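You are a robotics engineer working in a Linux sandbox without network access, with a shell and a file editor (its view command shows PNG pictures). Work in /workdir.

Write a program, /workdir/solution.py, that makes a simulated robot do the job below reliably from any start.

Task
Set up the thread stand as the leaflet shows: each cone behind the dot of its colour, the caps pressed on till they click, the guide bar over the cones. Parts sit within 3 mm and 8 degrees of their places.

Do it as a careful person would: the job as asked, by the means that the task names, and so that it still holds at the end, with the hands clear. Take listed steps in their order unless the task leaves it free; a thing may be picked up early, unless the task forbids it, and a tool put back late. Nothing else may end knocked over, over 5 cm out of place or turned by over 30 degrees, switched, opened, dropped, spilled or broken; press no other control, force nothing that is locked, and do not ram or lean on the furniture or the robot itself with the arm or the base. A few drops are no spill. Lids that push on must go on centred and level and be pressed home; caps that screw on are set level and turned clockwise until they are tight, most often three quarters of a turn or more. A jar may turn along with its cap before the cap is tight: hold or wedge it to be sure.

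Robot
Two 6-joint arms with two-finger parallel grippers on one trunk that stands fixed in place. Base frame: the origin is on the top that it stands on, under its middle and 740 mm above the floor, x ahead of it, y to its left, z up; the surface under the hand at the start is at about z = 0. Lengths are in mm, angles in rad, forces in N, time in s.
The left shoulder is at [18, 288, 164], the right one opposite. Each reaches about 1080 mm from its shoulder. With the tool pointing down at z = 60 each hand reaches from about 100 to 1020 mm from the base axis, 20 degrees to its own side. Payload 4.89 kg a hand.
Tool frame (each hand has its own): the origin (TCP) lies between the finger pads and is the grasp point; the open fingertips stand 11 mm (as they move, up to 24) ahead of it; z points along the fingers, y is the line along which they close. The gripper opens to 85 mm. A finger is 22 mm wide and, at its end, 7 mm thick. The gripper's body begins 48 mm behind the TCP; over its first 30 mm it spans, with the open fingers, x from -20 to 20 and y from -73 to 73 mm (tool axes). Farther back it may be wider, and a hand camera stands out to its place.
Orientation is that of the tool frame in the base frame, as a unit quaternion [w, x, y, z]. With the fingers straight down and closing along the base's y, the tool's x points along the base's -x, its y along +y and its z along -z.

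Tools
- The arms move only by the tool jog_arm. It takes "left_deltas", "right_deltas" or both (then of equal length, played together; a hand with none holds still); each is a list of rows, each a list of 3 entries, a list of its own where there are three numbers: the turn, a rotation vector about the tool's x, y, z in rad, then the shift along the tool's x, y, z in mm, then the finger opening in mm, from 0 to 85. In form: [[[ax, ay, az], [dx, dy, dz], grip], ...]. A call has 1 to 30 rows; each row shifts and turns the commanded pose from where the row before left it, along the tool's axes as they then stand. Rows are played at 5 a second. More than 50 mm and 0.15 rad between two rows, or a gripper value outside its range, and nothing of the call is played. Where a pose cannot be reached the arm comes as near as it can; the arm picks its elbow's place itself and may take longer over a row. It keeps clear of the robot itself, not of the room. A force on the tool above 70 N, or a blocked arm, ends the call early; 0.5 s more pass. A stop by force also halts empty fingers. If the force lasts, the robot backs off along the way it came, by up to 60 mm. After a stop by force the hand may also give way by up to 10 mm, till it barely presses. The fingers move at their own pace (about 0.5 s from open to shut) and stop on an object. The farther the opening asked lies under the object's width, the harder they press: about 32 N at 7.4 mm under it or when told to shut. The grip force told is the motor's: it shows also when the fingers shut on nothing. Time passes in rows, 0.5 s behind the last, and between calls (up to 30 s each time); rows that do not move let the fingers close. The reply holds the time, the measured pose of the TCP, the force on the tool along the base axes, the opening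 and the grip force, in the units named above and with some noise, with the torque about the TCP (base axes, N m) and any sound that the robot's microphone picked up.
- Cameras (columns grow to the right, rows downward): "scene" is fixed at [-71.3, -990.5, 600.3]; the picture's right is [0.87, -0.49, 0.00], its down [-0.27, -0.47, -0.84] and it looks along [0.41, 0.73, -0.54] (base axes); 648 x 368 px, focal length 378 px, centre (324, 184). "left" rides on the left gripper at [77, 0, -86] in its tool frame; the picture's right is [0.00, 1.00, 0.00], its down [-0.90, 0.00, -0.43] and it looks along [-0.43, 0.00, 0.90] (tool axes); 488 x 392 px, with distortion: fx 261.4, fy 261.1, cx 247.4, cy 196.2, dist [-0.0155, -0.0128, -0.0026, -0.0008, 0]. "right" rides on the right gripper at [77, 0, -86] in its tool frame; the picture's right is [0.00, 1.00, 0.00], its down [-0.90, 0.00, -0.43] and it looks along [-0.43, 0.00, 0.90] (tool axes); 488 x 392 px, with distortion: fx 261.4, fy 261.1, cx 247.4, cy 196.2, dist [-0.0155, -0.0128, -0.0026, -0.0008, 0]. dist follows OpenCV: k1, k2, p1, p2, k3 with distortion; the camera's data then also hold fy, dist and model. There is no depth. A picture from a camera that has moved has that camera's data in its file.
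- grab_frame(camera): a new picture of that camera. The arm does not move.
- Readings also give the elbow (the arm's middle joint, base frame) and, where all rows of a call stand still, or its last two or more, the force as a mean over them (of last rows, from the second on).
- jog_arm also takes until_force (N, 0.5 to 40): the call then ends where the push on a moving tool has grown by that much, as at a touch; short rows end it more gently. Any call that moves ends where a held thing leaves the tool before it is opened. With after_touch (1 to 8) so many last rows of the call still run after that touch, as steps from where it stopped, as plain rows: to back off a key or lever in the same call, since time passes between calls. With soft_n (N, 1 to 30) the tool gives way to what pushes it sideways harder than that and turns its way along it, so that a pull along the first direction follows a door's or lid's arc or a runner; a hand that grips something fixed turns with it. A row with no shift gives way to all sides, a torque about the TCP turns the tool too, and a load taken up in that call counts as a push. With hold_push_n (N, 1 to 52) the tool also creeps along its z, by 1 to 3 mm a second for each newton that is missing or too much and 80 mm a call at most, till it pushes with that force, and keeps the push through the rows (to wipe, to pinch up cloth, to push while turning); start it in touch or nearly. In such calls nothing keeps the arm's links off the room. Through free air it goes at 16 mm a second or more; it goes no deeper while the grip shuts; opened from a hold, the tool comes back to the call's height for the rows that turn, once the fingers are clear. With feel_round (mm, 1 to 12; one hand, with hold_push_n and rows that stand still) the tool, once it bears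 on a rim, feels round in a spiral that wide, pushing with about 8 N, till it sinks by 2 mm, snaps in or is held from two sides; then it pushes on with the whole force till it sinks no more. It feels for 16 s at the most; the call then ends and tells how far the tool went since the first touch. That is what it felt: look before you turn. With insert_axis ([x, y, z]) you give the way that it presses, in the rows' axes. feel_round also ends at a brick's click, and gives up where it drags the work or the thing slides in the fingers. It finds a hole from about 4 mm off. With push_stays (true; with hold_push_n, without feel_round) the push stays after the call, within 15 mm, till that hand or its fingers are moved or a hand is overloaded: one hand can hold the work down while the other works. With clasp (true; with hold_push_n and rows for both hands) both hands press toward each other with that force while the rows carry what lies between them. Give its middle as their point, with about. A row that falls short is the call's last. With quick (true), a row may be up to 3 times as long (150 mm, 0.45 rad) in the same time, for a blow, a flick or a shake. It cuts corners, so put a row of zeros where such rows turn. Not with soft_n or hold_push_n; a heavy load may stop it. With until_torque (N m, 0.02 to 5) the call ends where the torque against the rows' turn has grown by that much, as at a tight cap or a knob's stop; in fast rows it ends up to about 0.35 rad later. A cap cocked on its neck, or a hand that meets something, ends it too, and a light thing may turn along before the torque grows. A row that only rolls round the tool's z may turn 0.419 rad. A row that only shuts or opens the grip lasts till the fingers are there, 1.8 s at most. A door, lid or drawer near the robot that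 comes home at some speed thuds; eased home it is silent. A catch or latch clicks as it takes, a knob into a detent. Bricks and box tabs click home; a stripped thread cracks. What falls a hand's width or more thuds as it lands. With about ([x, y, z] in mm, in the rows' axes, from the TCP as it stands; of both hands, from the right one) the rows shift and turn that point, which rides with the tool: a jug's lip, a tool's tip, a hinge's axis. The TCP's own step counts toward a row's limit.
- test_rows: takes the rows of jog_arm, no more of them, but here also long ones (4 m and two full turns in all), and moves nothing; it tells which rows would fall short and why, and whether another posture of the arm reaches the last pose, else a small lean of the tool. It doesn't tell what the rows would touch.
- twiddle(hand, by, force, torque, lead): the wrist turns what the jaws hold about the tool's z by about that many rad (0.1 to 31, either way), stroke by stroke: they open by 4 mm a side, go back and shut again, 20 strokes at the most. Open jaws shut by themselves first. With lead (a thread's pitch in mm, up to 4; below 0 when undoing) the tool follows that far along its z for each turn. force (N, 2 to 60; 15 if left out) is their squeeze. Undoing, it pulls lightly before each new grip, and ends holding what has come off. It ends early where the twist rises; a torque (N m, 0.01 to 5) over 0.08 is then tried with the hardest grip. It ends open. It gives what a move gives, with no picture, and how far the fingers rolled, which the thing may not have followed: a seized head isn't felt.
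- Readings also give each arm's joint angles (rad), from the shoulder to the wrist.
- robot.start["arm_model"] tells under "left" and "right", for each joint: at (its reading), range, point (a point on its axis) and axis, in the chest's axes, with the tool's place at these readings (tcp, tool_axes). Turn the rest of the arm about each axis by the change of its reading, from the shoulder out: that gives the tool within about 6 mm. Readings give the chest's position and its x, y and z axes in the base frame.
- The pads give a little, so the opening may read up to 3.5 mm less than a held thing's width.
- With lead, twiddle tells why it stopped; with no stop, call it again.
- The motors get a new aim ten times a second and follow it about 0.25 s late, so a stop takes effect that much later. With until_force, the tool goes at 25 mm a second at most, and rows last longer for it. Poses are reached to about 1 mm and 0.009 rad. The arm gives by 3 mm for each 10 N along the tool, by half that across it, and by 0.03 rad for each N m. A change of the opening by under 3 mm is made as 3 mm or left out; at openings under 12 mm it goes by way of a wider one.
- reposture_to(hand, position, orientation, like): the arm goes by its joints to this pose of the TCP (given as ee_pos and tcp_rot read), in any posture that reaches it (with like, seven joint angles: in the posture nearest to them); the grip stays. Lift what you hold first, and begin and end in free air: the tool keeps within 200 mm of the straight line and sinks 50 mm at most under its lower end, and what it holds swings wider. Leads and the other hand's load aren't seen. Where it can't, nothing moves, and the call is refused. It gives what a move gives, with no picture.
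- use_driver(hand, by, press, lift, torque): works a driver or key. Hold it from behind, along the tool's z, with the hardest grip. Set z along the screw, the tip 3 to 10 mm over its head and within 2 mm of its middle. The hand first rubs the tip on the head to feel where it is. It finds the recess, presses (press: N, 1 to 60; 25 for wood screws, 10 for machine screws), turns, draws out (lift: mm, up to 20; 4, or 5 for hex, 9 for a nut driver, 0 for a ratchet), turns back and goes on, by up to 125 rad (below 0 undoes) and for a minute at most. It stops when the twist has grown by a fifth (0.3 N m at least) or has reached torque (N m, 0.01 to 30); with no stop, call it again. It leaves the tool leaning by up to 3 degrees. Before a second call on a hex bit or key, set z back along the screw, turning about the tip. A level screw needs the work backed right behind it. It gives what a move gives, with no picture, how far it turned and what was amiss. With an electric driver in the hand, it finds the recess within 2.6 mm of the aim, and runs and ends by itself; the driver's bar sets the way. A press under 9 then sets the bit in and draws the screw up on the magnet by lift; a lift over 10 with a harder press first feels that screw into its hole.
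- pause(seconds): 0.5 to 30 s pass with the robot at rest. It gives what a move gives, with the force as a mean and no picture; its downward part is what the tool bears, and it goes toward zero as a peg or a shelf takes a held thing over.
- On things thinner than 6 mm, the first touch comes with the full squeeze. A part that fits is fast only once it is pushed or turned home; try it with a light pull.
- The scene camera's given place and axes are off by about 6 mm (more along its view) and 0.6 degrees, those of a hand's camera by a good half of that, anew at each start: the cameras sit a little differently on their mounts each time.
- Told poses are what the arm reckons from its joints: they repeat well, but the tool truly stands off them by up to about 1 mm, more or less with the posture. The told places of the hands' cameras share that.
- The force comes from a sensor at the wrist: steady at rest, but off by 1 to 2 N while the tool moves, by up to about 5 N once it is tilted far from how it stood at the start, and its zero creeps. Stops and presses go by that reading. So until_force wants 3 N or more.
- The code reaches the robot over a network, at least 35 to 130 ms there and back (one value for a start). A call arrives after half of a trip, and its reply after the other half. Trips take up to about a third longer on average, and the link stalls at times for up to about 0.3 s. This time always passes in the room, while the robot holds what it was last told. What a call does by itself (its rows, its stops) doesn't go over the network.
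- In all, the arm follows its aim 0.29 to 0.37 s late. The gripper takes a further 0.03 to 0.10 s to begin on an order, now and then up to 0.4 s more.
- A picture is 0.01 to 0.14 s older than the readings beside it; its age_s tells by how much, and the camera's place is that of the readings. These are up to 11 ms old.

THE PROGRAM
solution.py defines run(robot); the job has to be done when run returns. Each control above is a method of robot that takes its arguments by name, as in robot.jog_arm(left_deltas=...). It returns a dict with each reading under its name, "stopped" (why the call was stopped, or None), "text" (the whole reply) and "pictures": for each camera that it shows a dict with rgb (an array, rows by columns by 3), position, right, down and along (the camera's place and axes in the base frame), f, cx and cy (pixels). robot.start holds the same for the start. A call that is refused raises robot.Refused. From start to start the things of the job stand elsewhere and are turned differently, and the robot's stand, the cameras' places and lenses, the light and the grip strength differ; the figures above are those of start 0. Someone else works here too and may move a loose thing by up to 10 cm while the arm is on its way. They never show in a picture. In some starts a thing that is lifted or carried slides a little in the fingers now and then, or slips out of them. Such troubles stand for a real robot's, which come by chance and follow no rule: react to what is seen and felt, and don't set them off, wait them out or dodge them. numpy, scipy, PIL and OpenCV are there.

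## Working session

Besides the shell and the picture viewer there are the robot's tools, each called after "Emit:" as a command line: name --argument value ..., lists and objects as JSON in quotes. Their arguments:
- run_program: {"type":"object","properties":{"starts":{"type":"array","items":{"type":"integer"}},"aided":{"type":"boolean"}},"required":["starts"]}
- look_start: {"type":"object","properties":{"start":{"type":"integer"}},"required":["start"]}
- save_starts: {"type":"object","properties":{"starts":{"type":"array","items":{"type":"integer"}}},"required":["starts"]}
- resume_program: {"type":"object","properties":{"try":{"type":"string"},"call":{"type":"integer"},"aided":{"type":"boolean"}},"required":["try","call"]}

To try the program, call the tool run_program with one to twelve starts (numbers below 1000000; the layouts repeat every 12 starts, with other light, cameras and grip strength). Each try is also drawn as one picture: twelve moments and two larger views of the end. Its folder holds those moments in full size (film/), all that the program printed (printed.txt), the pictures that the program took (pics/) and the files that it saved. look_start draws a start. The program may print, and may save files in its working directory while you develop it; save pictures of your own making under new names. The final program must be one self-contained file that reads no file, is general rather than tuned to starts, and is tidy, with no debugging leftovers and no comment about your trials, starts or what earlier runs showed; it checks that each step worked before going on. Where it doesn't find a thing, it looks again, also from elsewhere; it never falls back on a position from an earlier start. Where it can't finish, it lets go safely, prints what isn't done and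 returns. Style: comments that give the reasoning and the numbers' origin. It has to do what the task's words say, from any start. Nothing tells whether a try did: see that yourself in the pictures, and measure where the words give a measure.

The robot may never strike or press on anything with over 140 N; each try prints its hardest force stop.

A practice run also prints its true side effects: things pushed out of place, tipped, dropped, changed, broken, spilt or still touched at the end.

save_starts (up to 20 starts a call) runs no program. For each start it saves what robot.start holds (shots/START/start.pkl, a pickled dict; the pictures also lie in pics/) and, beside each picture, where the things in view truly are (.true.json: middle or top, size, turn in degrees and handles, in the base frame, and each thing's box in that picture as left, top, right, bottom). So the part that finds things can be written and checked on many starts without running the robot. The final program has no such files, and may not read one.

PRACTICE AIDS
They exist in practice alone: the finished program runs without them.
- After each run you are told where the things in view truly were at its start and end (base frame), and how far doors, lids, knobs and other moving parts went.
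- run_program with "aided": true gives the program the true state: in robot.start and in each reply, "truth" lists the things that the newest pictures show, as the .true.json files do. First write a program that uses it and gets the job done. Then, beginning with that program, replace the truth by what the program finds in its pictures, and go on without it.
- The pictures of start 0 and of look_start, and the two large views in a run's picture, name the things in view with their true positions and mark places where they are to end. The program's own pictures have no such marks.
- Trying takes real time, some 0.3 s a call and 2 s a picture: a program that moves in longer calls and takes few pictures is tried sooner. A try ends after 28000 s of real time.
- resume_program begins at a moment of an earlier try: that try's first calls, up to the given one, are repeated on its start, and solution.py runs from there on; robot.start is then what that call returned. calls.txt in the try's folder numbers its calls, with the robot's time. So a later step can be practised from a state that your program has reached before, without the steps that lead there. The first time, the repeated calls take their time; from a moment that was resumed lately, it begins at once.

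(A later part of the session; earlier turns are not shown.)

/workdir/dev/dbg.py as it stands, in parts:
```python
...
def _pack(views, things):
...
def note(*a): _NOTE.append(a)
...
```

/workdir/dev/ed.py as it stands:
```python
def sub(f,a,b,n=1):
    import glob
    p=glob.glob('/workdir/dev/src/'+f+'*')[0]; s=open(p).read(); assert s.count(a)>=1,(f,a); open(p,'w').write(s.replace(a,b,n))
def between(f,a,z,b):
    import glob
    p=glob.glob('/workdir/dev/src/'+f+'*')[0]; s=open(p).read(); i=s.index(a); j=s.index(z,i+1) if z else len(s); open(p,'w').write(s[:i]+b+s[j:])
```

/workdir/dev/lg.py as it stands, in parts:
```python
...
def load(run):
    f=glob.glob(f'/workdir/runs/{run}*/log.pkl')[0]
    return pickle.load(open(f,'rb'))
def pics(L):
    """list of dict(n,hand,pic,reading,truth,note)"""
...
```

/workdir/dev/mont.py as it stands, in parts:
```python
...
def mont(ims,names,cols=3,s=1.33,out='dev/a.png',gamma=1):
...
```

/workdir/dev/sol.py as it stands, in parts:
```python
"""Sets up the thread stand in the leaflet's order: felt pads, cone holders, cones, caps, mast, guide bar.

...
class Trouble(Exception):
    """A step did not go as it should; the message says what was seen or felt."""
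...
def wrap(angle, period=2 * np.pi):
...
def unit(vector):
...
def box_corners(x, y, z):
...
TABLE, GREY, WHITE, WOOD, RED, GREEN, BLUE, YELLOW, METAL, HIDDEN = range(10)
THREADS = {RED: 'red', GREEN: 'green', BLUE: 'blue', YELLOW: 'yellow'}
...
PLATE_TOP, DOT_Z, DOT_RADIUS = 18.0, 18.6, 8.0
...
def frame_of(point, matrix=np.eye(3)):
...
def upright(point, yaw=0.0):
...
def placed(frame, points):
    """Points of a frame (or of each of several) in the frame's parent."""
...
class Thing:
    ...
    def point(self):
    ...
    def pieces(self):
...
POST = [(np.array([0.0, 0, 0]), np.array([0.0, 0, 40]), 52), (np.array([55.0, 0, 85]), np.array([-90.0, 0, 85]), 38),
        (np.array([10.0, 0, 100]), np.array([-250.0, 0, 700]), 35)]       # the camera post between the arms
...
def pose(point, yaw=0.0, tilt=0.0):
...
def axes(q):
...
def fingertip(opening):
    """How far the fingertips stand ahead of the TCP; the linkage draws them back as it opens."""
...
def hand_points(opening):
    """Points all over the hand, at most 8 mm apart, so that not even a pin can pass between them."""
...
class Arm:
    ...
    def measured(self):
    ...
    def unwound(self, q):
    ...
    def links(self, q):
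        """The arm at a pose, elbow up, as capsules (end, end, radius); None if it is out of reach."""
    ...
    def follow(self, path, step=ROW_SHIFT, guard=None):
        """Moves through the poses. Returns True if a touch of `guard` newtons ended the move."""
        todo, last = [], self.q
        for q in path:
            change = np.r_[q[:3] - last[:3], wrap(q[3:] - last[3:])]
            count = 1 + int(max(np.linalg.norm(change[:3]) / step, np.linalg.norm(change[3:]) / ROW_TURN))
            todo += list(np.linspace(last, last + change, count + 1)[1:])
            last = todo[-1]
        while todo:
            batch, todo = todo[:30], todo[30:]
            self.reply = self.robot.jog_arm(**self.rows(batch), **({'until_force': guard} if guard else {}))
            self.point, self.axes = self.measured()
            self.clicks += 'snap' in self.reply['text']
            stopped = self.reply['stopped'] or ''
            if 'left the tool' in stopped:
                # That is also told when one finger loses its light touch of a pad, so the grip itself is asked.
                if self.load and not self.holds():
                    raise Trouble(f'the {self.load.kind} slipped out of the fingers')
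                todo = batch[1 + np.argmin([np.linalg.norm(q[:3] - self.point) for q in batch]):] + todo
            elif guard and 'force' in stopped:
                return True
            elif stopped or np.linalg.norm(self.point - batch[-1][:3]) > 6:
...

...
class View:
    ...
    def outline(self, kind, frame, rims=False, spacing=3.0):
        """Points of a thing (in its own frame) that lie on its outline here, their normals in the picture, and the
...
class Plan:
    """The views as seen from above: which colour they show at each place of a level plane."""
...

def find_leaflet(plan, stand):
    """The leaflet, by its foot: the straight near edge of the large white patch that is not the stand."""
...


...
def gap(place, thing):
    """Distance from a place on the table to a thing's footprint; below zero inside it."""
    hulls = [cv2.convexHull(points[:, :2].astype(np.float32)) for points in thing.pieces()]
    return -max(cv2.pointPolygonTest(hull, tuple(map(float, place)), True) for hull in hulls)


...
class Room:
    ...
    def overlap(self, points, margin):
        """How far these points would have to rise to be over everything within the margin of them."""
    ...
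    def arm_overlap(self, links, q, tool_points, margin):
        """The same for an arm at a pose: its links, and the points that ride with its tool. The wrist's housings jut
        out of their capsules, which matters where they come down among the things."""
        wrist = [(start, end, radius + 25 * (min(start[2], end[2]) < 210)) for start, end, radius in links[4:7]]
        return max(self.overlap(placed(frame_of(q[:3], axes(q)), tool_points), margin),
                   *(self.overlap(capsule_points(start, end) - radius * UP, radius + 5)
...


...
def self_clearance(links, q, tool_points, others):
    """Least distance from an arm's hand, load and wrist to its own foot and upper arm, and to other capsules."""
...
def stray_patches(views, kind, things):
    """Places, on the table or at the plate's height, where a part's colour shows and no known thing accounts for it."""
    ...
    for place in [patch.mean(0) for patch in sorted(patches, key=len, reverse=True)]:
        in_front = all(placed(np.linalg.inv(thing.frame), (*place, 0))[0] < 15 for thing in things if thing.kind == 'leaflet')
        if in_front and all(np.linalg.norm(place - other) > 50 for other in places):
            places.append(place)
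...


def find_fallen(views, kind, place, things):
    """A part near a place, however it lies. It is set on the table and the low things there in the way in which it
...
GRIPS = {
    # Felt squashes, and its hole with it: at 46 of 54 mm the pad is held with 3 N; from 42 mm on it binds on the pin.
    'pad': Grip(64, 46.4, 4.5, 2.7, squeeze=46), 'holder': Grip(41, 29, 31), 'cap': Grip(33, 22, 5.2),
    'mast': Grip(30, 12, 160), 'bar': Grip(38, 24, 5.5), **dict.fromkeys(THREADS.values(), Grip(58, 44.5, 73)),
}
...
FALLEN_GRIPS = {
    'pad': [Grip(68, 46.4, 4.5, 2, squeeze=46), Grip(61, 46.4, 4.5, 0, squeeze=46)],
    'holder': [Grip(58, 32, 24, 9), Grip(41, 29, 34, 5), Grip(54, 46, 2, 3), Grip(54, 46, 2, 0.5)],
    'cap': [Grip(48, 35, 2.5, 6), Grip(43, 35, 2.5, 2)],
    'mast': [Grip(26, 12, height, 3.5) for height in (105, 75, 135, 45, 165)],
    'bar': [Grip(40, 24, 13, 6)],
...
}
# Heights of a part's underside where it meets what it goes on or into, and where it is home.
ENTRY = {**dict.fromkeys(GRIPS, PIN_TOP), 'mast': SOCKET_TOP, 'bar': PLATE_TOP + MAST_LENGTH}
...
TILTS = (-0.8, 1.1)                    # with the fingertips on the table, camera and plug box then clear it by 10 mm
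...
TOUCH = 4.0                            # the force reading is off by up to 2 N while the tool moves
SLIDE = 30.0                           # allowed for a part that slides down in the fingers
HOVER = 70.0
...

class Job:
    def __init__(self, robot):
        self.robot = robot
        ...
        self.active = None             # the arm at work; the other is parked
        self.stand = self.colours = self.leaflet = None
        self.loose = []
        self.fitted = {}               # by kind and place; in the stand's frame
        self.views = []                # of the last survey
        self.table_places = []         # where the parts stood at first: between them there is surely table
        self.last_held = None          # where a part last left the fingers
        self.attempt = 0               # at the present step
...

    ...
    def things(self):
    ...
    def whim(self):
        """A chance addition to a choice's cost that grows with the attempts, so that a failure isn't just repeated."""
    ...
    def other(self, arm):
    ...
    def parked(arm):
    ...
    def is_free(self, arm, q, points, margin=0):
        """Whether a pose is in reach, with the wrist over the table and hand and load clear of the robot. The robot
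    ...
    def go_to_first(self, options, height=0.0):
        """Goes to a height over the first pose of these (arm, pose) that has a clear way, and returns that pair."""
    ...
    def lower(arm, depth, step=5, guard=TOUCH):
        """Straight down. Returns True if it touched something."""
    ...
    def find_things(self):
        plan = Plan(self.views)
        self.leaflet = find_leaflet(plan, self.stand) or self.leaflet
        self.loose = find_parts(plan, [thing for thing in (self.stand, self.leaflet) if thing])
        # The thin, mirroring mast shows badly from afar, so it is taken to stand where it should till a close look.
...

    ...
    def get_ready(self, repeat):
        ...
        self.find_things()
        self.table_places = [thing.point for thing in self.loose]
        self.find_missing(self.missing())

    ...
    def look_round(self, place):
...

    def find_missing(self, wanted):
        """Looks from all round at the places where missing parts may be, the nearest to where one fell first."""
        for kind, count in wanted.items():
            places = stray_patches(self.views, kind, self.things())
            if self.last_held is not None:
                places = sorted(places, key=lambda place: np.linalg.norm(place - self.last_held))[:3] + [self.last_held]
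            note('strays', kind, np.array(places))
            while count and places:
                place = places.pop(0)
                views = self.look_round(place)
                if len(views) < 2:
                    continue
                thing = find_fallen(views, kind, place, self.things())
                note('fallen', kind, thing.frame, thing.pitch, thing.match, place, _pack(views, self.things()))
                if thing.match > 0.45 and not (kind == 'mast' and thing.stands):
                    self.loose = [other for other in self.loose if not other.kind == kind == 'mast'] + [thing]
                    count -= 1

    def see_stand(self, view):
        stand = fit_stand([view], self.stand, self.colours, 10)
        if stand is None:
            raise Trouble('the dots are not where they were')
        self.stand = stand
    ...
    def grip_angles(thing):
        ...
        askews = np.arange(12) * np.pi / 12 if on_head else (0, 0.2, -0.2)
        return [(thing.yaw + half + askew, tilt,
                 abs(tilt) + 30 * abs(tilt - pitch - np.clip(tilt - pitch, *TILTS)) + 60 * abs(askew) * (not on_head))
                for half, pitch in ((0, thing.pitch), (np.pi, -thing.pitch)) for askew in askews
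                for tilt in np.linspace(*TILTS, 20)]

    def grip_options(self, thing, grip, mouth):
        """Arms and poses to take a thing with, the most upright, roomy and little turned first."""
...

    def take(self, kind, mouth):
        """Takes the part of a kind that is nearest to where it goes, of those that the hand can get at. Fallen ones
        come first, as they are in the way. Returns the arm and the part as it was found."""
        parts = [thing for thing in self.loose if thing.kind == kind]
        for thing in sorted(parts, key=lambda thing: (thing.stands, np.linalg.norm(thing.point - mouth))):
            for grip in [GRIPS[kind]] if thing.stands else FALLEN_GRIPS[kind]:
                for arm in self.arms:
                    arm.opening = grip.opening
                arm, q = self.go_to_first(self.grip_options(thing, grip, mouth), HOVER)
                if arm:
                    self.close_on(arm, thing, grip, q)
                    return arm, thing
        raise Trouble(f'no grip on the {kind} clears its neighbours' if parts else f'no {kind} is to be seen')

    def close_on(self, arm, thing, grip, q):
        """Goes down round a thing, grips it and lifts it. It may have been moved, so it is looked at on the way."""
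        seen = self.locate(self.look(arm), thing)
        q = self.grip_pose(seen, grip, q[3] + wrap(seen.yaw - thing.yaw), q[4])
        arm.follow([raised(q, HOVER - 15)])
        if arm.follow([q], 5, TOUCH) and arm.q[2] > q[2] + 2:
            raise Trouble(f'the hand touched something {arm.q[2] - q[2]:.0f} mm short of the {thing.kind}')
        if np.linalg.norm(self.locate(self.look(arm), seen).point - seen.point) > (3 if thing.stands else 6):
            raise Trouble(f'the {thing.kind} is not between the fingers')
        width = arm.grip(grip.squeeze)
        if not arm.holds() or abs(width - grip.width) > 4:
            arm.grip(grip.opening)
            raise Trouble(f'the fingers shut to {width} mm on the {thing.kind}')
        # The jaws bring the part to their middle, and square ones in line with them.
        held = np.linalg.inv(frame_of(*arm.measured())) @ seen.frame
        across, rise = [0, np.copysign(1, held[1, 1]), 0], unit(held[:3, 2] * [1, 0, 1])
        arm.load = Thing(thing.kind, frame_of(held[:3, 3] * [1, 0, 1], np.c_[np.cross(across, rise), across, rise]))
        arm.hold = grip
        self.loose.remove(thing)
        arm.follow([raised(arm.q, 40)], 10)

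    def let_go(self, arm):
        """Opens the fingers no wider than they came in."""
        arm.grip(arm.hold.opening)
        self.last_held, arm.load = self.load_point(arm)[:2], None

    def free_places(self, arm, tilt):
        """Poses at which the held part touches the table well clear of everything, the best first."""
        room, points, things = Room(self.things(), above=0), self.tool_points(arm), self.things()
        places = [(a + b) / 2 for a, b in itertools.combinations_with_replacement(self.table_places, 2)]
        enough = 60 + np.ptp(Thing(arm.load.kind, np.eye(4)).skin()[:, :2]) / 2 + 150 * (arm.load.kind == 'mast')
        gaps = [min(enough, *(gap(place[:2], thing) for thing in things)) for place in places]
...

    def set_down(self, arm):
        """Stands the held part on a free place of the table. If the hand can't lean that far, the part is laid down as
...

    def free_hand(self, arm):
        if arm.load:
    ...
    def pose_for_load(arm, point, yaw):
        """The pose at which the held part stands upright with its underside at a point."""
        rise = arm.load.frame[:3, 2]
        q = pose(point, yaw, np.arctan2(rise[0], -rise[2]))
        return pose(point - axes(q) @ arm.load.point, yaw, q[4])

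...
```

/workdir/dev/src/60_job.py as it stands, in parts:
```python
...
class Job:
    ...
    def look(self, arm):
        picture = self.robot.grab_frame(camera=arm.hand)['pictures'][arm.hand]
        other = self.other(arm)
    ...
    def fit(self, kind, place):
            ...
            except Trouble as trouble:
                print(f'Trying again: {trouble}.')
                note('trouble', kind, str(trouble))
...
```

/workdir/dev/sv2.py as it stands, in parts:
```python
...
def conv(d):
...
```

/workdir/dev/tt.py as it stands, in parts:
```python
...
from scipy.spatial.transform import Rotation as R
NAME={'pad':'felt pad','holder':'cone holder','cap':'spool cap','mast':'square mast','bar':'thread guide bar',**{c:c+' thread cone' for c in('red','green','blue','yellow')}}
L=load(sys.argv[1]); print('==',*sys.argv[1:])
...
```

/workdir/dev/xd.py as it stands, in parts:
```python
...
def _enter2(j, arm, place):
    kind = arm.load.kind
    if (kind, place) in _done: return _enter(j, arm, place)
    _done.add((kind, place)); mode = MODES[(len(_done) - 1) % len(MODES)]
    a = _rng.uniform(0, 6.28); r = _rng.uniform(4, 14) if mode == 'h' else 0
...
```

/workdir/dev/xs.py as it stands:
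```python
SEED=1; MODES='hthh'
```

```bash
cd /workdir/dev; cat > /tmp/e.py <<'EOF'
import sys; sys.path.insert(0,'/workdir/dev')
from ed import *
sub('50',"""        \"\"\"The same for an arm at a pose: its links, and the points that ride with its tool. The wrist's housings jut
        out of their capsules, which matters where they come down among the things.\"\"\"
        wrist = [(start, end, radius + 25 * (min(start[2], end[2]) < 210)) for start, end, radius in links[4:7]]
""","""        \"\"\"The same for an arm at a pose: its links, and the points that ride with its tool. The wrist's housings jut
        up to 30 mm out of their capsules, which matters where they come down among the things.\"\"\"
        wrist = [(start, end, radius + 32 * (min(start[2], end[2]) < 210)) for start, end, radius in links[4:7]]
""")
sub('60',"""        return links is not None and all(min(start[2], end[2]) > radius + 45 + 2 * margin for start, end, radius in links[3:7]) \\
            and self_clearance(links, q, points, POST + other.links(self.parked(other))) > margin
""","""        return (links is not None and all(min(start[2], end[2]) > radius + 52 for start, end, radius in links[3:7])
                and self_clearance(links, q, points, POST + other.links(self.parked(other))) > margin)
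""")
sub('60',"""# Heights of a part's underside""","""# How far from upright a part may be let go and still fall onto its foot: about 0.6 of the angle at which it tips.
RIGHTS_ITSELF = {'pad': 0.85, 'holder': 0.55, 'cap': 0.7, 'mast': 0.01, 'bar': 0.6, **dict.fromkeys(THREADS.values(), 0.3)}
# Heights of a part's underside""")
sub('60',"""class Job:
""","""def righting_tilt(rise):
    \"\"\"The hand's tilt at which a held part stands upright, from the part's axis in the tool frame.\"\"\"
    return np.arctan2(rise[0], -rise[2])


def shortfall(kind, tilt):
    \"\"\"By how much the hand fails to lean far enough to stand a part up safely, if that takes this tilt.\"\"\"
    return max(0.0, abs(tilt - np.clip(tilt, *TILTS)) - RIGHTS_ITSELF[kind] / 2)


class Job:
""")
between('60',"""        return [(thing.yaw + half + askew, tilt,""","""    def grip_options""","""        return [(thing.yaw + half + askew, tilt,
                 tilt ** 2 + (tilt - pitch) ** 2 + 30 * shortfall(thing.kind, tilt - pitch) + 60 * abs(askew) * (not on_head))
                for half, pitch in ((0, thing.pitch), (np.pi, -thing.pitch)) for askew in askews
                for tilt in np.linspace(*TILTS, 20)]

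""")
between('60',"""    def take(self, kind, mouth):""","""    def close_on""","""    def take(self, kind, mouth):
        \"\"\"Takes the part of a kind that is nearest to where it goes, of those that the hand can get at. Fallen ones
        and those on the plate come first, as they are in the way. Returns the arm and the part as it was found.\"\"\"
        parts = sorted((thing for thing in self.loose if thing.kind == kind),
                       key=lambda thing: np.linalg.norm(thing.point - mouth))
        if not parts:
            raise Trouble(f'no {kind} is to be seen')
        parts = [thing for thing in parts if not thing.stands or thing.point[2] > PLATE_TOP / 2] or parts
        for thing in parts:
            for grip in [GRIPS[kind]] if thing.stands else FALLEN_GRIPS[kind]:
                for arm in self.arms:
                    arm.opening = grip.opening
                arm, q = self.go_to_first(self.grip_options(thing, grip, mouth), HOVER)
                if arm:
                    self.close_on(arm, thing, grip, q)
                    return arm, thing
        if not (kind == 'mast' and parts[0].stands):
            self.nudge(parts[0])
        raise Trouble(f'no grip on the {kind} clears its neighbours')

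    def nudge(self, thing):
        \"\"\"Pushes a thing into the open with the shut fingertips, low down so that it slides or rolls.\"\"\"
        others, skin, points = [other for other in self.things() if other is not thing], thing.skin(), hand_points(0)
        middle, low = skin.mean(0), skin[:, 2].min()
        room, whole_room = Room(others, above=low + 2), Room(self.things(), above=low + 2)
        ways = {}                      # by direction: how far the thing can go, and how good that is
        for angle in np.arange(16) * np.pi / 8:
            way = np.array([np.cos(angle), np.sin(angle), 0])
            free = list(itertools.takewhile(lambda d: room.overlap(skin + d * way, 0) < 2, (15, 30, 45, 60)))
            end = (middle + max(free, default=0) * way)[:2]
            if free and min(np.linalg.norm(end - place[:2]) for place in self.table_places) < 170:
                ways[angle] = free[-1], min(gap(end, other) for other in others) + free[-1] / 4
        options = []
        for angle, (length, worth) in ways.items():
            way = np.array([np.cos(angle), np.sin(angle), 0])
            behind = -((skin - middle) @ way)[np.abs(np.cross(skin - middle, way)[:, 2]) < 15].min(initial=-10)
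            for arm, yaw, tilt, height in itertools.product(self.arms, np.arange(8) * np.pi / 4, (0, 0.4, -0.4, 0.8), (3, 12)):
                q = pose(middle - (behind + 17) * way, yaw, tilt)
                q[:3] -= axes(q)[:, 2] * fingertip(0)
                q[2] = low + height - (points @ axes(q)[2]).min()
                path = [q + [*(d * way), 0, 0] for d in np.linspace(0, length + 8, 5)]
                if height < np.ptp(skin[:, 2]) - 3 and all(self.is_free(arm, at, points, 8) for at in path[::4]) \\
                        and whole_room.arm_overlap(arm.links(q), q, points, 3) < -1 \\
                        and all(room.arm_overlap(arm.links(at), at, points, 3) < -1 for at in path[1:]):
                    cost = 5 * abs(tilt) + height + abs(wrap(yaw)) - worth + 10 * self.whim()
                    options.append((cost, arm, arm.unwound(q), path[-1] - q))
        options.sort(key=lambda option: option[0])
        for arm in self.arms:
            arm.opening = 0.0
        for _, arm, q, push in options[:30]:
            if self.go_to_first([(arm, q)], 20)[0]:
                note('nudge', thing.kind, q, push)
                if not arm.follow([q], 5, TOUCH):
                    arm.follow([q + push], 5, 2 * TOUCH)
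                    arm.follow([arm.q - 6 * unit(push)])
                self.last_held = middle[:2] + push[:2]
                return

""")
between('60',"""    def set_down(self, arm):""","""    def free_hand""","""    def can_be_righted(self, arm, q):
        \"\"\"Whether the held part, laid down at this pose, could be taken from there so as to be stood up.\"\"\"
        thing = Thing(arm.load.kind, frame_of(q[:3], axes(q)) @ arm.load.frame)
        return any(shortfall(thing.kind, righting_tilt(axes(at).T @ thing.frame[:3, 2])) == 0
                   for _, at in self.grip_options(thing, FALLEN_GRIPS[thing.kind][0], thing.point)[:1])

    def set_down(self, arm):
        \"\"\"Stands the held part on a free place of the table. If the hand can't lean that far, the part is laid down as
        it lay, where it can be taken better; but one that lay on its head is turned as far as can be.\"\"\"
        kind, needed, as_it_lay = arm.load.kind, righting_tilt(arm.load.frame[:3, 2]), arm.q[4]
        on_head = abs(wrap(needed - as_it_lay)) > 2.3
        choices = [self.free_places(arm, tilt) for tilt in np.clip(needed, *TILTS) * np.array([1, 0.85, 0.7, 0.5])
                   if on_head or abs(tilt - needed) < RIGHTS_ITSELF[kind]]
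        choices += [(option for option in itertools.islice(self.free_places(arm, as_it_lay), 80)
                     if self.can_be_righted(*option)), self.free_places(arm, as_it_lay)]
        if not any(self.go_to_first(options, SLIDE + 10)[0] for options in choices):
            raise Trouble(f'no free place for the {kind}')
        note('set_down', kind, arm.q, needed)
        if not self.lower(arm, SLIDE + 2, step=3):
            self.lower(arm, 16, step=1.5)
        thing = Thing(kind, frame_of(*arm.measured()) @ arm.load.frame)
        self.let_go(arm)
        self.loose.append(thing)
        if kind == 'mast' and thing.stands:
            self.stood_mast = Thing(kind, upright(thing.point * [1, 1, 0], thing.yaw))

""")
sub('60',"""        rise = arm.load.frame[:3, 2]
        q = pose(point, yaw, np.arctan2(rise[0], -rise[2]))
""","""        q = pose(point, yaw, righting_tilt(arm.load.frame[:3, 2]))
""")
between('60',"""    def find_missing(self, wanted):""","""    def see_stand""","""    def find_missing(self, wanted):
        \"\"\"Looks from all round at the places where missing parts may be, the nearest to where one fell first. A fair
        match has to wait till the other places are seen; things that merely look alike score up to about 0.5.\"\"\"
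        for kind, count in wanted.items():
            places, fair = stray_patches(self.views, kind, self.things()), []
            if self.last_held is not None:
                places = sorted(places, key=lambda place: np.linalg.norm(place - self.last_held))[:3] + [self.last_held]
            note('strays', kind, np.array(places))
            for _ in range(count):
                while places and not any(thing.match > 0.62 for thing in fair):
                    place = places.pop(0)
                    views = self.look_round(place)
                    if len(views) > 1:
                        thing = find_fallen(views, kind, place, self.things())
                        note('fallen', kind, thing.frame, thing.pitch, thing.match, place, _pack(views, self.things()))
                        fair += [thing] * (thing.match > 0.45 and not (kind == 'mast' and thing.stands))
                if fair:
                    best = max(fair, key=lambda thing: thing.match)
                    self.loose = [other for other in self.loose if not other.kind == kind == 'mast'] + [best]
                    fair = [thing for thing in fair if np.linalg.norm(thing.point - best.point) > 40]

""")
sub('55',"""        in_front = all(placed(np.linalg.inv(thing.frame), (*place, 0))[0] < 15 for thing in things if thing.kind == 'leaflet')
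        if in_front and all(""","""        in_front = all(placed(np.linalg.inv(thing.frame), (*place, 0))[0] < 15 for thing in things if thing.kind == 'leaflet')
        if in_front and all(""")
sub('60',"""        fair += [thing] * (thing.match > 0.45 and not (kind == 'mast' and thing.stands))""","""        if thing.match > 0.45 and not (kind == 'mast' and thing.stands):
                            fair.append(thing)""")
EOF
python3 /tmp/e.py; ./build.sh; cd /workdir; python3 -c "import solution"; cd dev; python3 - <<'EOF'
import sys; sys.path.insert(0,'/workdir/dev')
from lg import *
import sol as S
P=pics(load('026_start55'))[:10]
mont([p['pic']['rgb'] for p in P if p['n'] in [q['n'] for q in P[2:4]+P[7:10]]],['']*5,5,.6,'/workdir/dev/a.png')
EOF
```

```text
(no output)
```

View /workdir/dev/a.png

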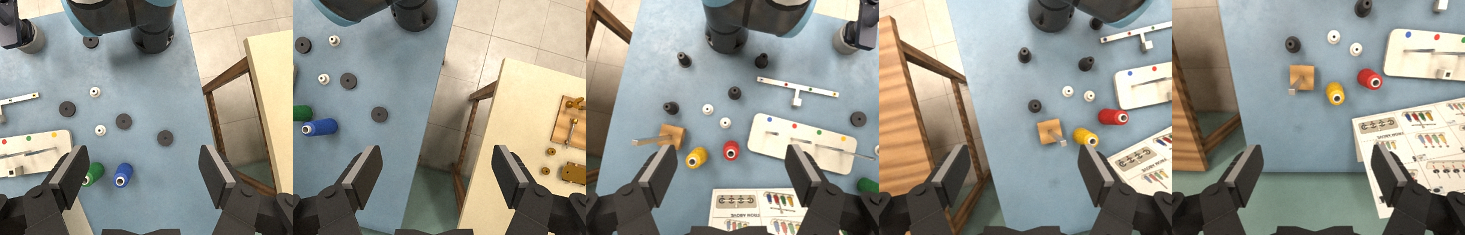

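```bash
cd /workdir/dev; cat > /tmp/e.py <<'EOF'
import sys; sys.path.insert(0,'/workdir/dev')
from ed import *
sub('30',"""def find_leaflet(plan, stand):""","""def find_table(plan):
    \"\"\"The outline of as much of the table top as the views show.\"\"\"
    patches = plan.patches(TABLE, 0.0, 30000, np.inf)
    if not patches:
        raise Trouble('the table is not to be seen')
    return cv2.convexHull(np.vstack(patches).astype(np.float32))


def inside(outline, place):
    \"\"\"How far a place lies within an outline.\"\"\"
    return cv2.pointPolygonTest(outline, (float(place[0]), float(place[1])), True)


def find_leaflet(plan, stand):""")
sub('30',"""    hulls = [cv2.convexHull(points[:, :2].astype(np.float32)) for points in thing.pieces()]
    return -max(cv2.pointPolygonTest(hull, tuple(map(float, place)), True) for hull in hulls)
""","""    return -max(inside(cv2.convexHull(points[:, :2].astype(np.float32)), place) for points in thing.pieces())
""")
sub('60',"""        self.stand = self.colours = self.leaflet = None
""","""        self.table = self.stand = self.colours = self.leaflet = None
""")
sub('60',"""        self.table_places = []         # where the parts stood at first: between them there is surely table
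""","")
sub('60',"""        self.table_places = [thing.point for thing in self.loose]
""","")
sub('60',"""        plan = Plan(self.views)
        self.leaflet""","""        plan = Plan(self.views)
        self.table = find_table(plan)
        self.leaflet""")
sub('60',"""            places, fair = stray_patches(self.views, kind, self.things()), []
""","""            fair = []
            places = [place for place in stray_patches(self.views, kind, self.things()) if inside(self.table, place) > 5]
""")
sub('60',"""            if free and min(np.linalg.norm(end - place[:2]) for place in self.table_places) < 170:""","""            if free and inside(self.table, end) > min(100, inside(self.table, middle)):""")
sub('60',"""        places = [(a + b) / 2 for a, b in itertools.combinations_with_replacement(self.table_places, 2)]
""","""        places = [place for place in box_corners(range(120, 560, 40), range(-640, 641, 40), (0,))
                  if inside(self.table, place) > 110]
""")
EOF
python3 /tmp/e.py; ./build.sh
sed -i 's/    j.table_places = .*/    j.table = cv2.convexHull(np.float32([(0, -650), (700, -650), (700, 550), (0, 550)]))/' res.py
cat > /tmp/t.py <<'EOF'
import sys; sys.path.insert(0,'/workdir/dev')
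from sv2 import *
for f in sorted(glob.glob('/tmp/sv/*')):
    c=pickle.load(open(f,'rb'))[0]; h=S.find_table(S.Plan([conv(d) for d in c['views']]))
    print(f[-6:-4],np.int_(cv2.approxPolyDP(h,25,True)[:,0]).tolist())
EOF
python3 /tmp/t.py
```

```text
48 [[759, 499], [120, 493], [-6, 358], [-27, -797], [759, -797]]
49 [[756, 748], [-30, 745], [3, -548], [759, -548]]
50 [[759, 550], [3, 547], [-30, -746], [759, -746]]
51 [[756, 649], [-21, 646], [-24, -644], [759, -647]]
52 [[759, 550], [-9, 547], [-30, -746], [759, -749]]
53 [[759, 646], [-27, 646], [-30, -650], [759, -650]]
54 [[759, 595], [-30, 595], [-30, -695], [759, -698]]
55 [[759, 547], [0, 547], [-30, -746], [759, -746]]
56 [[759, 550], [0, 547], [-30, -746], [759, -749]]
57 [[759, 649], [-15, 646], [-27, -644], [759, -650]]
58 [[756, 598], [-30, 595], [-27, -698], [759, -698]]
59 [[759, 547], [0, 547], [-30, -746], [759, -752]]
```

```bash
cd /workdir/dev; echo "SEED=int(__import__('time').time()) % 1000; MODES='ttth'; KINDS='pad holder red green blue yellow cap mast bar'" > xs.py
sed -i "s/    if (kind, place) in _done: return/    if (kind, place) in _done or kind not in KINDS: return/; s/mode = MODES\[(len(_done) - 1) % len(MODES)\]/mode = _rng.choice(list(MODES))/" xd.py
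sed -i "s/                print(f'Trying again: {trouble}.')/                print(f'Trying again: {trouble}.')/" src/60_job.py
cat >> xd.py <<'EOF'
_print = print
def print(*a, **k):
    if not str(a[0]).startswith('Trying'): _print(*a, **k)
EOF
cat > fv.py <<'EOF'
# fv.py RUN... [-k kind] : the recovery, against the truth; one line for each step with trouble
from lg import *
import os
NAME={'pad':'felt pad','holder':'cone holder','cap':'spool cap','mast':'square mast','bar':'thread guide bar',**{c:c+' thread cone' for c in('red','green','blue','yellow')}}
MID={'pad':4.5,'holder':23.5,'cap':8,'mast':105,'bar':13}
I=lambda v:','.join(str(int(round(x))) for x in v)
for pat in sys.argv[1:]:
  for run in sorted(os.path.basename(p) for p in glob.glob('/workdir/runs/'+pat+'*')):
    L=load(run); T={}; print('==',run,end='')
    for n,k,kw,r,notes in L['log']:
        for t in notes:
            if t[0]=='trouble':
                if 'dropped' in t[2] or 'slipped' in t[2]: print(f'\n{n} {t[1]} {t[2][-18:]}:',end='')
                elif 'stood up' in t[2]: print(' taken',end='')
                else: print(f' {n}[{t[2][:48]}]',end='')
            if t[0]=='pressed': print(' pressed',round(t[2],1),end='')
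            if t[0]=='nudge': print(f' {n} nudge {I(t[3][:2])}',end='')
            if t[0]=='set_down': print(f' down {t[2][4]:.1f}/{t[3]:.1f}',end='')
            if t[0]=='fallen':
                c=t[2][:3,3]+t[2][:3,2]*MID.get(t[1],52.5)-(t[2][:3,0]*25.5 if t[1]=='bar' else 0)
                U=[u for u in T.values() if u['name']==NAME[t[1]]]; u=min(U,key=lambda u:np.linalg.norm(c-u['centre'])) if U else None
                good=u and np.linalg.norm(c-u['centre'])<4 and (min(abs(abs(np.degrees(t[3]))-a) for a in (u['tilt'],180-u['tilt'] if t[1] in('pad','mast') else u['tilt']))<8)
                print(f" ({n} z{c[2]:.0f} p{np.degrees(t[3]):.0f} m{t[4]:.2f}"+('' if good or not u else f" ERR {I(c-u['centre'])} tilt {u['tilt']}")+')',end='')
        if k=='grab_frame':
            for u in r.get('truth',[]):
                for key in [key for key in T if T[key]['name']==u['name'] and (np.linalg.norm(np.subtract(T[key]['centre'],u['centre']))<15 or T[key]['n']<n-60)]: del T[key]
                T[len(T),n,u['name'],tuple(u['centre'])]=dict(u,n=n)
        if k=='jog_arm' and r['stopped'] and 'force on the tool changed' not in r['stopped'] and 'left the tool' not in r['stopped']: print(f" {n}!{r['stopped'][:70]}",end='')
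    print()
EOF
./build.sh dev/xs.py dev/xd.py; cd ..; python3 -c "import solution"
```

```text
(no output)
```

Emit:
run_program --starts '[48,53,54]' --aided true

```text
start 48: the program ran to its end; ended at 3205 s after 2416 calls; force stops 0; side effects: none; picture: runs/029_start48/film.png
truly, at the start (base frame, mm): thread stand base middle [367.0, -152.0, 74.0], turned -89.0 degrees; felt pad middle [329.0, 262.0, 5.0], turned -35.0 degrees; yellow thread cone middle [427.0, -454.0, 53.0], turned -82.0 degrees; felt pad middle [269.0, 72.0, 5.0], turned -94.0 degrees; cone holder middle [209.0, -501.0, 24.0], turned 82.0 degrees; green thread cone middle [433.0, 91.0, 53.0], turned -98.0 degrees; felt pad middle [520.0, 9.0, 5.0], turned -113.0 degrees; cone holder middle [518.0, -214.0, 24.0], turned 158.0 degrees; red thread cone middle [485.0, -336.0, 53.0], turned -86.0 degrees; felt pad middle [282.0, 380.0, 5.0], turned -13.0 degrees; cone holder middle [234.0, -661.0, 24.0], turned -59.0 degrees; blue thread cone middle [509.0, 205.0, 53.0], turned 41.0 degrees; square mast middle [557.0, -550.0, 111.0], turned -121.0 degrees; thread guide bar middle [197.0, -147.0, 13.0], turned -78.0 degrees; spool cap middle [341.0, -485.0, 8.0], turned 39.0 degrees; spool cap middle [251.0, -357.0, 8.0], turned -109.0 degrees
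truly, at the end (base frame, mm): thread stand base middle [367.0, -152.0, 74.0], turned -89.0 degrees; felt pad middle [359.0, -109.0, 23.0], turned -12.0 degrees; yellow thread cone middle [427.0, -454.0, 53.0], turned -82.0 degrees; felt pad middle [360.0, -194.0, 22.0], turned 176.0 degrees; cone holder middle [357.0, -109.0, 51.0], turned 102.0 degrees; green thread cone middle [433.0, 91.0, 53.0], turned -98.0 degrees; felt pad middle [361.0, -280.0, 22.0], turned -135.0 degrees; cone holder middle [360.0, -194.0, 50.0], turned -49.0 degrees; red thread cone middle [356.0, -201.0, 126.0], turned -84.0 degrees; felt pad middle [357.0, -24.0, 23.0], turned -2.0 degrees; cone holder middle [355.0, -24.0, 51.0], turned -37.0 degrees; blue thread cone middle [362.0, -280.0, 83.0], turned -34.0 degrees; square mast middle [557.0, -550.0, 111.0], turned -121.0 degrees; thread guide bar middle [197.0, -147.0, 13.0], turned -78.0 degrees; spool cap middle [329.0, -488.0, 8.0], turned 34.0 degrees; spool cap middle [356.0, 70.0, 8.0], turned -71.0 degrees
Not done: the red could not be fitted. Still to fit: red, green, yellow, cap, cap, cap, cap, mast, bar
cpu 362

start 53: the program ran to its end; ended at 1563 s after 1045 calls; force stops 0; side effects: none; picture: runs/029_start53/film.png
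truly, at the start (base frame, mm): thread stand base middle [420.0, 6.0, 74.0], turned -83.0 degrees; felt pad middle [122.0, 147.0, 5.0], turned 133.0 degrees; cone holder middle [244.0, -234.0, 24.0], turned 10.0 degrees; yellow thread cone middle [414.0, -315.0, 53.0], turned -95.0 degrees; felt pad middle [209.0, 428.0, 5.0], turned -164.0 degrees; cone holder middle [568.0, -337.0, 24.0], turned 134.0 degrees; green thread cone middle [518.0, 266.0, 53.0], turned -72.0 degrees; felt pad middle [122.0, 3.0, 5.0], turned -97.0 degrees; red thread cone middle [493.0, -226.0, 53.0], turned -10.0 degrees; felt pad middle [362.0, 475.0, 5.0], turned -15.0 degrees; cone holder middle [182.0, -352.0, 24.0], turned -81.0 degrees; blue thread cone middle [426.0, 304.0, 53.0], turned -54.0 degrees; square mast middle [452.0, -405.0, 111.0], turned -106.0 degrees; thread guide bar middle [256.0, 26.0, 13.0], turned -90.0 degrees; spool cap middle [328.0, 365.0, 8.0], turned -77.0 degrees; spool cap middle [339.0, -348.0, 8.0], turned 43.0 degrees
truly, at the end (base frame, mm): thread stand base middle [420.0, 6.0, 74.0], turned -83.0 degrees; felt pad middle [418.0, -38.0, 23.0], turned -165.0 degrees; cone holder middle [244.0, -234.0, 24.0], turned 10.0 degrees; yellow thread cone middle [414.0, -315.0, 53.0], turned -95.0 degrees; felt pad middle [209.0, 428.0, 5.0], turned -164.0 degrees; cone holder middle [568.0, -337.0, 24.0], turned 134.0 degrees; green thread cone middle [518.0, 266.0, 53.0], turned -72.0 degrees; felt pad middle [428.0, -122.0, 23.0], turned 50.0 degrees; cone holder middle [76.0, -256.0, 24.0], turned -20.0 degrees; red thread cone middle [493.0, -226.0, 53.0], turned -10.0 degrees; felt pad middle [399.0, 88.0, 23.0], turned 18.0 degrees; blue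 thread cone middle [426.0, 304.0, 53.0], turned -54.0 degrees; square mast middle [452.0, -405.0, 111.0], turned -106.0 degrees; thread guide bar middle [256.0, 26.0, 13.0], turned -90.0 degrees; spool cap middle [328.0, 365.0, 8.0], turned -77.0 degrees; spool cap middle [339.0, -348.0, 8.0], turned 43.0 degrees
Not done: the pad could not be fitted. Still to fit: pad, pad, holder, holder, holder, holder, blue, red, green, yellow, cap, cap, cap, cap, mast, bar
cpu 329

start 54: the program ran to its end; ended at 3027 s after 2814 calls; force stops 0; side effects: ts yellow was dropped, not set down; ts red was dropped, not set down; ts blue was dropped, not set down; ts green was dropped, not set down; picture: runs/029_start54/film.png
truly, at the start (base frame, mm): thread stand base middle [330.0, -50.0, 74.0], turned -90.0 degrees; felt pad middle [26.0, 265.0, 5.0], turned -137.0 degrees; cone holder middle [210.0, -323.0, 24.0], turned 38.0 degrees; yellow thread cone middle [493.0, -356.0, 53.0], turned -93.0 degrees; felt pad middle [493.0, 270.0, 5.0], turned -90.0 degrees; cone holder middle [439.0, -78.0, 24.0], turned -1.0 degrees; green thread cone middle [474.0, 65.0, 53.0], turned 0.0 degrees; felt pad middle [128.0, 210.0, 5.0], turned 166.0 degrees; red thread cone middle [390.0, -315.0, 53.0], turned -105.0 degrees; felt pad middle [193.0, 332.0, 5.0], turned 30.0 degrees; cone holder middle [218.0, -469.0, 24.0], turned 24.0 degrees; blue thread cone middle [367.0, 276.0, 53.0], turned -96.0 degrees; square mast middle [370.0, -471.0, 111.0], turned -101.0 degrees; thread guide bar middle [160.0, -34.0, 13.0], turned -91.0 degrees; spool cap middle [286.0, 271.0, 8.0], turned -107.0 degrees; spool cap middle [288.0, -358.0, 8.0], turned -106.0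 degrees
truly, at the end (base frame, mm): thread stand base middle [330.0, -50.0, 74.0], turned -90.0 degrees; felt pad middle [322.0, 78.0, 22.0], turned -17.0 degrees; cone holder middle [323.0, -177.0, 50.0], turned 4.0 degrees; yellow thread cone middle [321.0, 78.0, 83.0], turned -97.0 degrees; felt pad middle [321.0, -93.0, 22.0], turned -177.0 degrees; cone holder middle [322.0, 78.0, 50.0], turned 35.0 degrees; green thread cone middle [322.0, -8.0, 83.0], turned -6.0 degrees; felt pad middle [323.0, -177.0, 22.0], turned 15.0 degrees; red thread cone middle [324.0, -93.0, 83.0], turned -99.0 degrees; felt pad middle [322.0, -7.0, 22.0], turned -78.0 degrees; blue thread cone middle [323.0, -176.0, 83.0], turned -166.0 degrees; square mast middle [370.0, -471.0, 111.0], turned -101.0 degrees; thread guide bar middle [160.0, -34.0, 13.0], turned -91.0 degrees; spool cap middle [286.0, 271.0, 8.0], turned -107.0 degrees; spool cap middle [199.0, -160.0, 13.0], turned 59.0 degrees; spool cap middle [283.0, 187.0, 8.0], turned -71.0 degrees
Not done: the cap could not be fitted. Still to fit: cap, cap, cap, mast, bar
cpu 309
```

```bash
cd /workdir/dev; python3 fv.py 029
```

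```text
== 029_start48
85 pad dropped t: (141 z23 p-0 m0.93)
176 pad dropped t: (228 z22 p-0 m0.91)
268 pad dropped t: (322 z7 p-0 m0.86)
462 pad dropped t: (514 z16 p27 m0.79) (526 z38 p-0 m0.00 ERR 29,-46,30 tilt 0) (539 z8 p180 m0.11 ERR -111,-352,0 tilt 0) (551 z24 p-0 m0.00 ERR 14,-62,16 tilt 0) taken down -0.7/-0.7 (618 z8 p-0 m0.95)
658 holder dropped t: (711 z18 p103 m0.76) taken down 0.2/2.0 (777 z19 p105 m0.88) taken down 1.1/1.3 (848 z24 p-0 m0.98)
886 holder dropped t: (938 z17 p102 m0.76) taken down 0.4/-1.4 (1004 z17 p103 m0.79) taken down -0.8/-0.9
1099 holder dropped t: (1153 z23 p180 m0.13 ERR 87,2,-28 tilt 0) (1165 z18 p103 m0.77) taken down 1.1/1.5 (1255 z24 p-0 m0.98) (1267 z8 p-0 m0.94 ERR -10,-671,0 tilt 0)
1399 holder dropped t: (1457 z17 p103 m0.86) taken down -0.0/1.8 (1535 z18 p105 m0.88) taken down -0.7/-0.7
1627 blue dropped t: (1680 z25 p95 m0.76) taken down 1.1/1.3 (1743 z49 p-0 m0.62 ERR 0,0,-4 tilt 0) (1752 z49 p-0 m0.64)
1792 red dropped h: (1847 z83 p180 m0.27 ERR 0,1,-43 tilt 0) (1859 z80 p56 m0.26 ERR -4,30,-46 tilt 0) (1871 z83 p180 m0.27 ERR 0,1,-43 tilt 0) 1871[no red is to be seen] (1921 z83 p180 m0.27 ERR 0,2,-43 tilt 0) (1933 z83 p180 m0.22 ERR 4,34,-43 tilt 0) (1945 z83 p180 m0.26 ERR 0,1,-43 tilt 0) 1945[no red is to be seen] (1995 z86 p170 m0.32 ERR 3,-1,-40 tilt 0) (2007 z62 p135 m0.30 ERR 12,23,-64 tilt 0) (2019 z83 p180 m0.28 ERR 0,2,-43 tilt 0) 2019[no red is to be seen] (2069 z85 p170 m0.32 ERR 2,-2,-41 tilt 0) (2081 z63 p134 m0.32 ERR 14,23,-63 tilt 0) (2093 z83 p180 m0.27 ERR 0,1,-43 tilt 0) 2093[no red is to be seen] (2143 z77 p-0 m0.25 ERR 3,-3,-49 tilt 0) (2155 z61 p136 m0.28 ERR 12,23,-65 tilt 0) (2167 z83 p180 m0.27 ERR 1,1,-43 tilt 0) 2167[no red is to be seen] (2217 z83 p180 m0.29 ERR 1,2,-43 tilt 0) (2229 z77 p-0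 m0.27 ERR 5,-4,-49 tilt 0) 2229[no red is to be seen] (2279 z83 p180 m0.27 ERR 1,2,-43 tilt 0) (2291 z77 p-0 m0.27 ERR 5,-4,-49 tilt 0) 2291[no red is to be seen] (2341 z83 p180 m0.24 ERR -1,-3,-43 tilt 0) (2353 z83 p180 m0.28 ERR 1,1,-43 tilt 0) 2353[no red is to be seen] (2403 z84 p180 m0.24 ERR 1,-4,-42 tilt 0) (2415 z83 p180 m0.26 ERR 0,1,-43 tilt 0) 2415[no red is to be seen]
== 029_start53
87 pad dropped t: (139 z23 p-0 m0.93)
179 pad dropped t: (231 z12 p7 m0.64) (243 z32 p-19 m0.31 ERR -2,-7,19 tilt 0) (255 z28 p-10 m0.38 ERR -3,-20,15 tilt 0) (269 z10 p-172 m0.32 ERR 1,43,-3 tilt 0) (281 z30 p-0 m0.00 ERR 96,6,17 tilt 0) 287[the pad is not where it was] (336 z12 p6 m0.67) (348 z29 p-14 m0.32 ERR -2,-15,16 tilt 0) (360 z11 p-171 m0.38 ERR 0,-26,-2 tilt 0) (374 z28 p-12 m0.35 ERR -3,32,15 tilt 0) (386 z53 p-44 m0.07 ERR 95,-5,40 tilt 0) 392[the pad is not where it was] (441 z13 p7 m0.69) (453 z14 p180 m0.13 ERR 74,3,1 tilt 0) (465 z17 p180 m0.29 ERR -2,-27,4 tilt 0) (479 z27 p-10 m0.33 ERR -2,34,14 tilt 0) (491 z52 p-48 m0.07 ERR 96,-2,39 tilt 0)
538 pad dropped h: (590 z22 p-0 m0.89) (602 z13 p-0 m0.74) 607 nudge -27,-27 610[no grip on the pad clears its neighbours] (659 z22 p-0 m0.90) 664 nudge -16,16 667[no grip on the pad clears its neighbours] (716 z22 p-0 m0.88) 722 nudge 63,-26 725[no grip on the pad clears its neighbours] (775 z22 p-0 m0.91) 777 nudge -16,16 780[no grip on the pad clears its neighbours] (829 z22 p-0 m0.89) 840 nudge 16,16 843[no grip on the pad clears its neighbours] (892 z22 p-0 m0.89) 894 nudge -9,-21 897[no grip on the pad clears its neighbours] (946 z22 p-0 m0.90) 946[no grip on the pad clears its neighbours] (995 z22 p-0 m0.91) 995[no grip on the pad clears its neighbours] (1044 z22 p-0 m0.90) 1044[no grip on the pad clears its neighbours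]
== 029_start54
191 pad dropped t: (243 z23 p-0 m0.92)
281 pad dropped t: (332 z21 p38 m0.82)
343 pad out of the fingers: (394 z21 p38 m0.86) taken down -0.5/-0.5
502 pad dropped h: (554 z23 p-0 m0.89)
615 pad dropped t: (674 z10 p12 m0.91) taken down 0.2/0.2
897 holder dropped t: (950 z18 p103 m0.73) taken down 1.1/1.4 (1018 z25 p-0 m0.96)
1054 holder dropped t: (1108 z24 p-0 m0.97)
1144 holder dropped t: (1195 z24 p-0 m0.96)
1321 holder dropped t: (1372 z25 p-0 m0.96)
1410 blue dropped t: (1464 z25 p94 m0.78) (1476 z8 p-0 m0.89 ERR -4,-85,0 tilt 0) taken down 0.4/2.0 (1544 z25 p95 m0.82) taken down 1.1/1.1
1632 red dropped h:
1686 green dropped t: (1737 z47 p-0 m0.48 ERR 0,0,-6 tilt 0) (1748 z51 p11 m0.47 ERR -6,-1,-2 tilt 0) 1767[the green stops -4 mm over its seat] down -0.0/-0.0
1849 yellow dropped h:
2005 cap dropped h: (2057 z8 p-0 m0.91 ERR -44,284,0 tilt 0) 2066[the cap is not where it was] (2116 z8 p-0 m0.90 ERR -43,284,0 tilt 0)
2265 cap dropped h: (2325 z23 p15 m0.75 ERR -2,0,12 tilt 165) 2331[the cap is not between the fingers] (2382 z13 p171 m0.73) taken down -0.8/-2.8 (2456 z13 p121 m0.73) taken down 0.3/-1.8 (2522 z14 p125 m0.78) 2528[the cap is not where it was] (2579 z14 p126 m0.76) 2585[the cap is not where it was] (2636 z14 p125 m0.82) 2642[the cap is not where it was] (2693 z14 p125 m0.81) 2699[the cap is not between the fingers] (2750 z14 p125 m0.81) 2756[the cap is not where it was] (2807 z15 p124 m0.81) 2813[the cap is not where it was]
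```

```bash
cd /workdir/dev; python3 tr.py 029_start48 1622 1627 -v | cut -c1-110;  python3 tr.py 029_start48 1760 1792 | grep -v locate| cut -c1-130; echo; python3 tr.py 029_start54 1406 1410 -v | cut -c1-110; python3 tr.py 029_start54 1590 1625 | grep -v locate | cut -c1-130; python3 tr.py 029_start54 1752 1845 | grep -v "locate\|load" | cut -c1-130
```

```text
1623 t2021 r 4 g 0.0 [509.4 205.2 278.1] w 44.9 gf 23.6 F [ 0.8 -0.4 -1.7] 
1624 t2023 r 6 g 58 [498.5 -17.7 278.1] w 58.1 gf 0.1 F [ 0.6 -0.1 -0.6]  heard: thud
1625 t2024 r 3 g 58.0 [498.5 -17.4 278. ] w 58.1 gf 0.1 F [ 0.4  0.4 -0.6] 
1627   # trouble blue dropped t
1627 t2028 r 3 g 58.0 [498.5 -17.4 278.1] w 58.1 gf 0.0 F [ 0.6  0.8 -0.6] 
1764   # load blue [361.2 -280.1 184.4 lean 0.4 0.0] [0.806, -0.202, -0.311, 0.004] 0.49
1769   # load blue [361.4 -280.2 143.1 lean 0.5 0.0] [-0.205, -0.151, -1.242, 0.01] 0.60
1770 t2243 l 11 g 0.0 [ 363.4 -279.9  122.8] w 45.2 gf 24.0 F [0.7 1.4 0.2] stopped in row 9 (left hand): the force on the tool ch
1771   # seat blue -1.52 0
1775   # check blue [361.7 -279.6 31.2 lean 0.0 0.0] 0.61
1789 t2273 r 3 g 58.0 [ 356.6 -200.7  278.5] w 58.1 gf 0.0 F [ 1.  -0.3 -0.8]  heard: thud
1792   # trouble red dropped h

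1406 t1384 l 4 g 0.0 [367.2 276.5 279.2] w 44.7 gf 20.9 F [-1.5  0.  -1.1] 
1407 t1385 l 5 g 58 [406.2 141.2 279.1] w 57.9 gf 0.1 F [-1.1  0.3 -0.1]  heard: thud
1408 t1387 l 3 g 58.0 [406.2 141.6 279.2] w 57.9 gf 0.0 F [-1.2  0.4 -0.1] 
1410   # trouble blue dropped t
1410 t1390 l 3 g 58.0 [406.2 141.6 279.2] w 57.9 gf 0.2 F [-1.5  0.  -0.2] 
1595   # check blue [323.4 -177.8 32.7 lean 0.0 0.0] 0.00
1607   # load blue [323.1 -178.5 184.7 lean 0.5 0.2] [-0.111, -0.227, -0.463, 0.007] 0.67
1612   # load blue [323.6 -177.8 143.2 lean 0.0 0.1] [0.657, 0.183, -0.198, -0.0] 0.73
1613 t1664 r 11 g 0.0 [ 325.4 -176.9  125.9] w 43.5 gf 21.1 F [ 0.3 -0.2  1.2] stopped in row 8 (right hand): the force on the too
1614   # seat blue -0.34 0
1618   # check blue [322.9 -177.7 32.3 lean 0.0 0.0] 0.60
1766 t1861 r 11 g 0.0 [323.6  -6.6 121.9] w 45.6 gf 20.8 F [ 1.3 -0.6  1. ] stopped in row 9 (right hand): the force on the tool c
1767   # seat green -4.20 0
1767   # trouble green the green stops -4 mm over its seat
1770   # set_down green [439.283, 199.214, 127.322, 0.001, -0.042] -0.04
1771 t1870 r 11 g 0.0 [439.7 198.9  92. ] w 44.7 gf 19.4 F [1.  0.4 1. ] stopped in row 5 (right hand): the force on the tool chan
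1810   # check green [321.5 -7.9 31.6 lean 0.0 0.0] 0.00
1828 t1937 l 11 g 0.0 [322.9  -8.  126. ] w 44.7 gf 20.9 F [-0.9 -0.1  0.7] stopped in row 7 (left hand): the force on the tool ch
1829   # seat green 0.50 0
1833   # check green [321.1 -8.0 31.4 lean 0.0 0.0] 0.79
```

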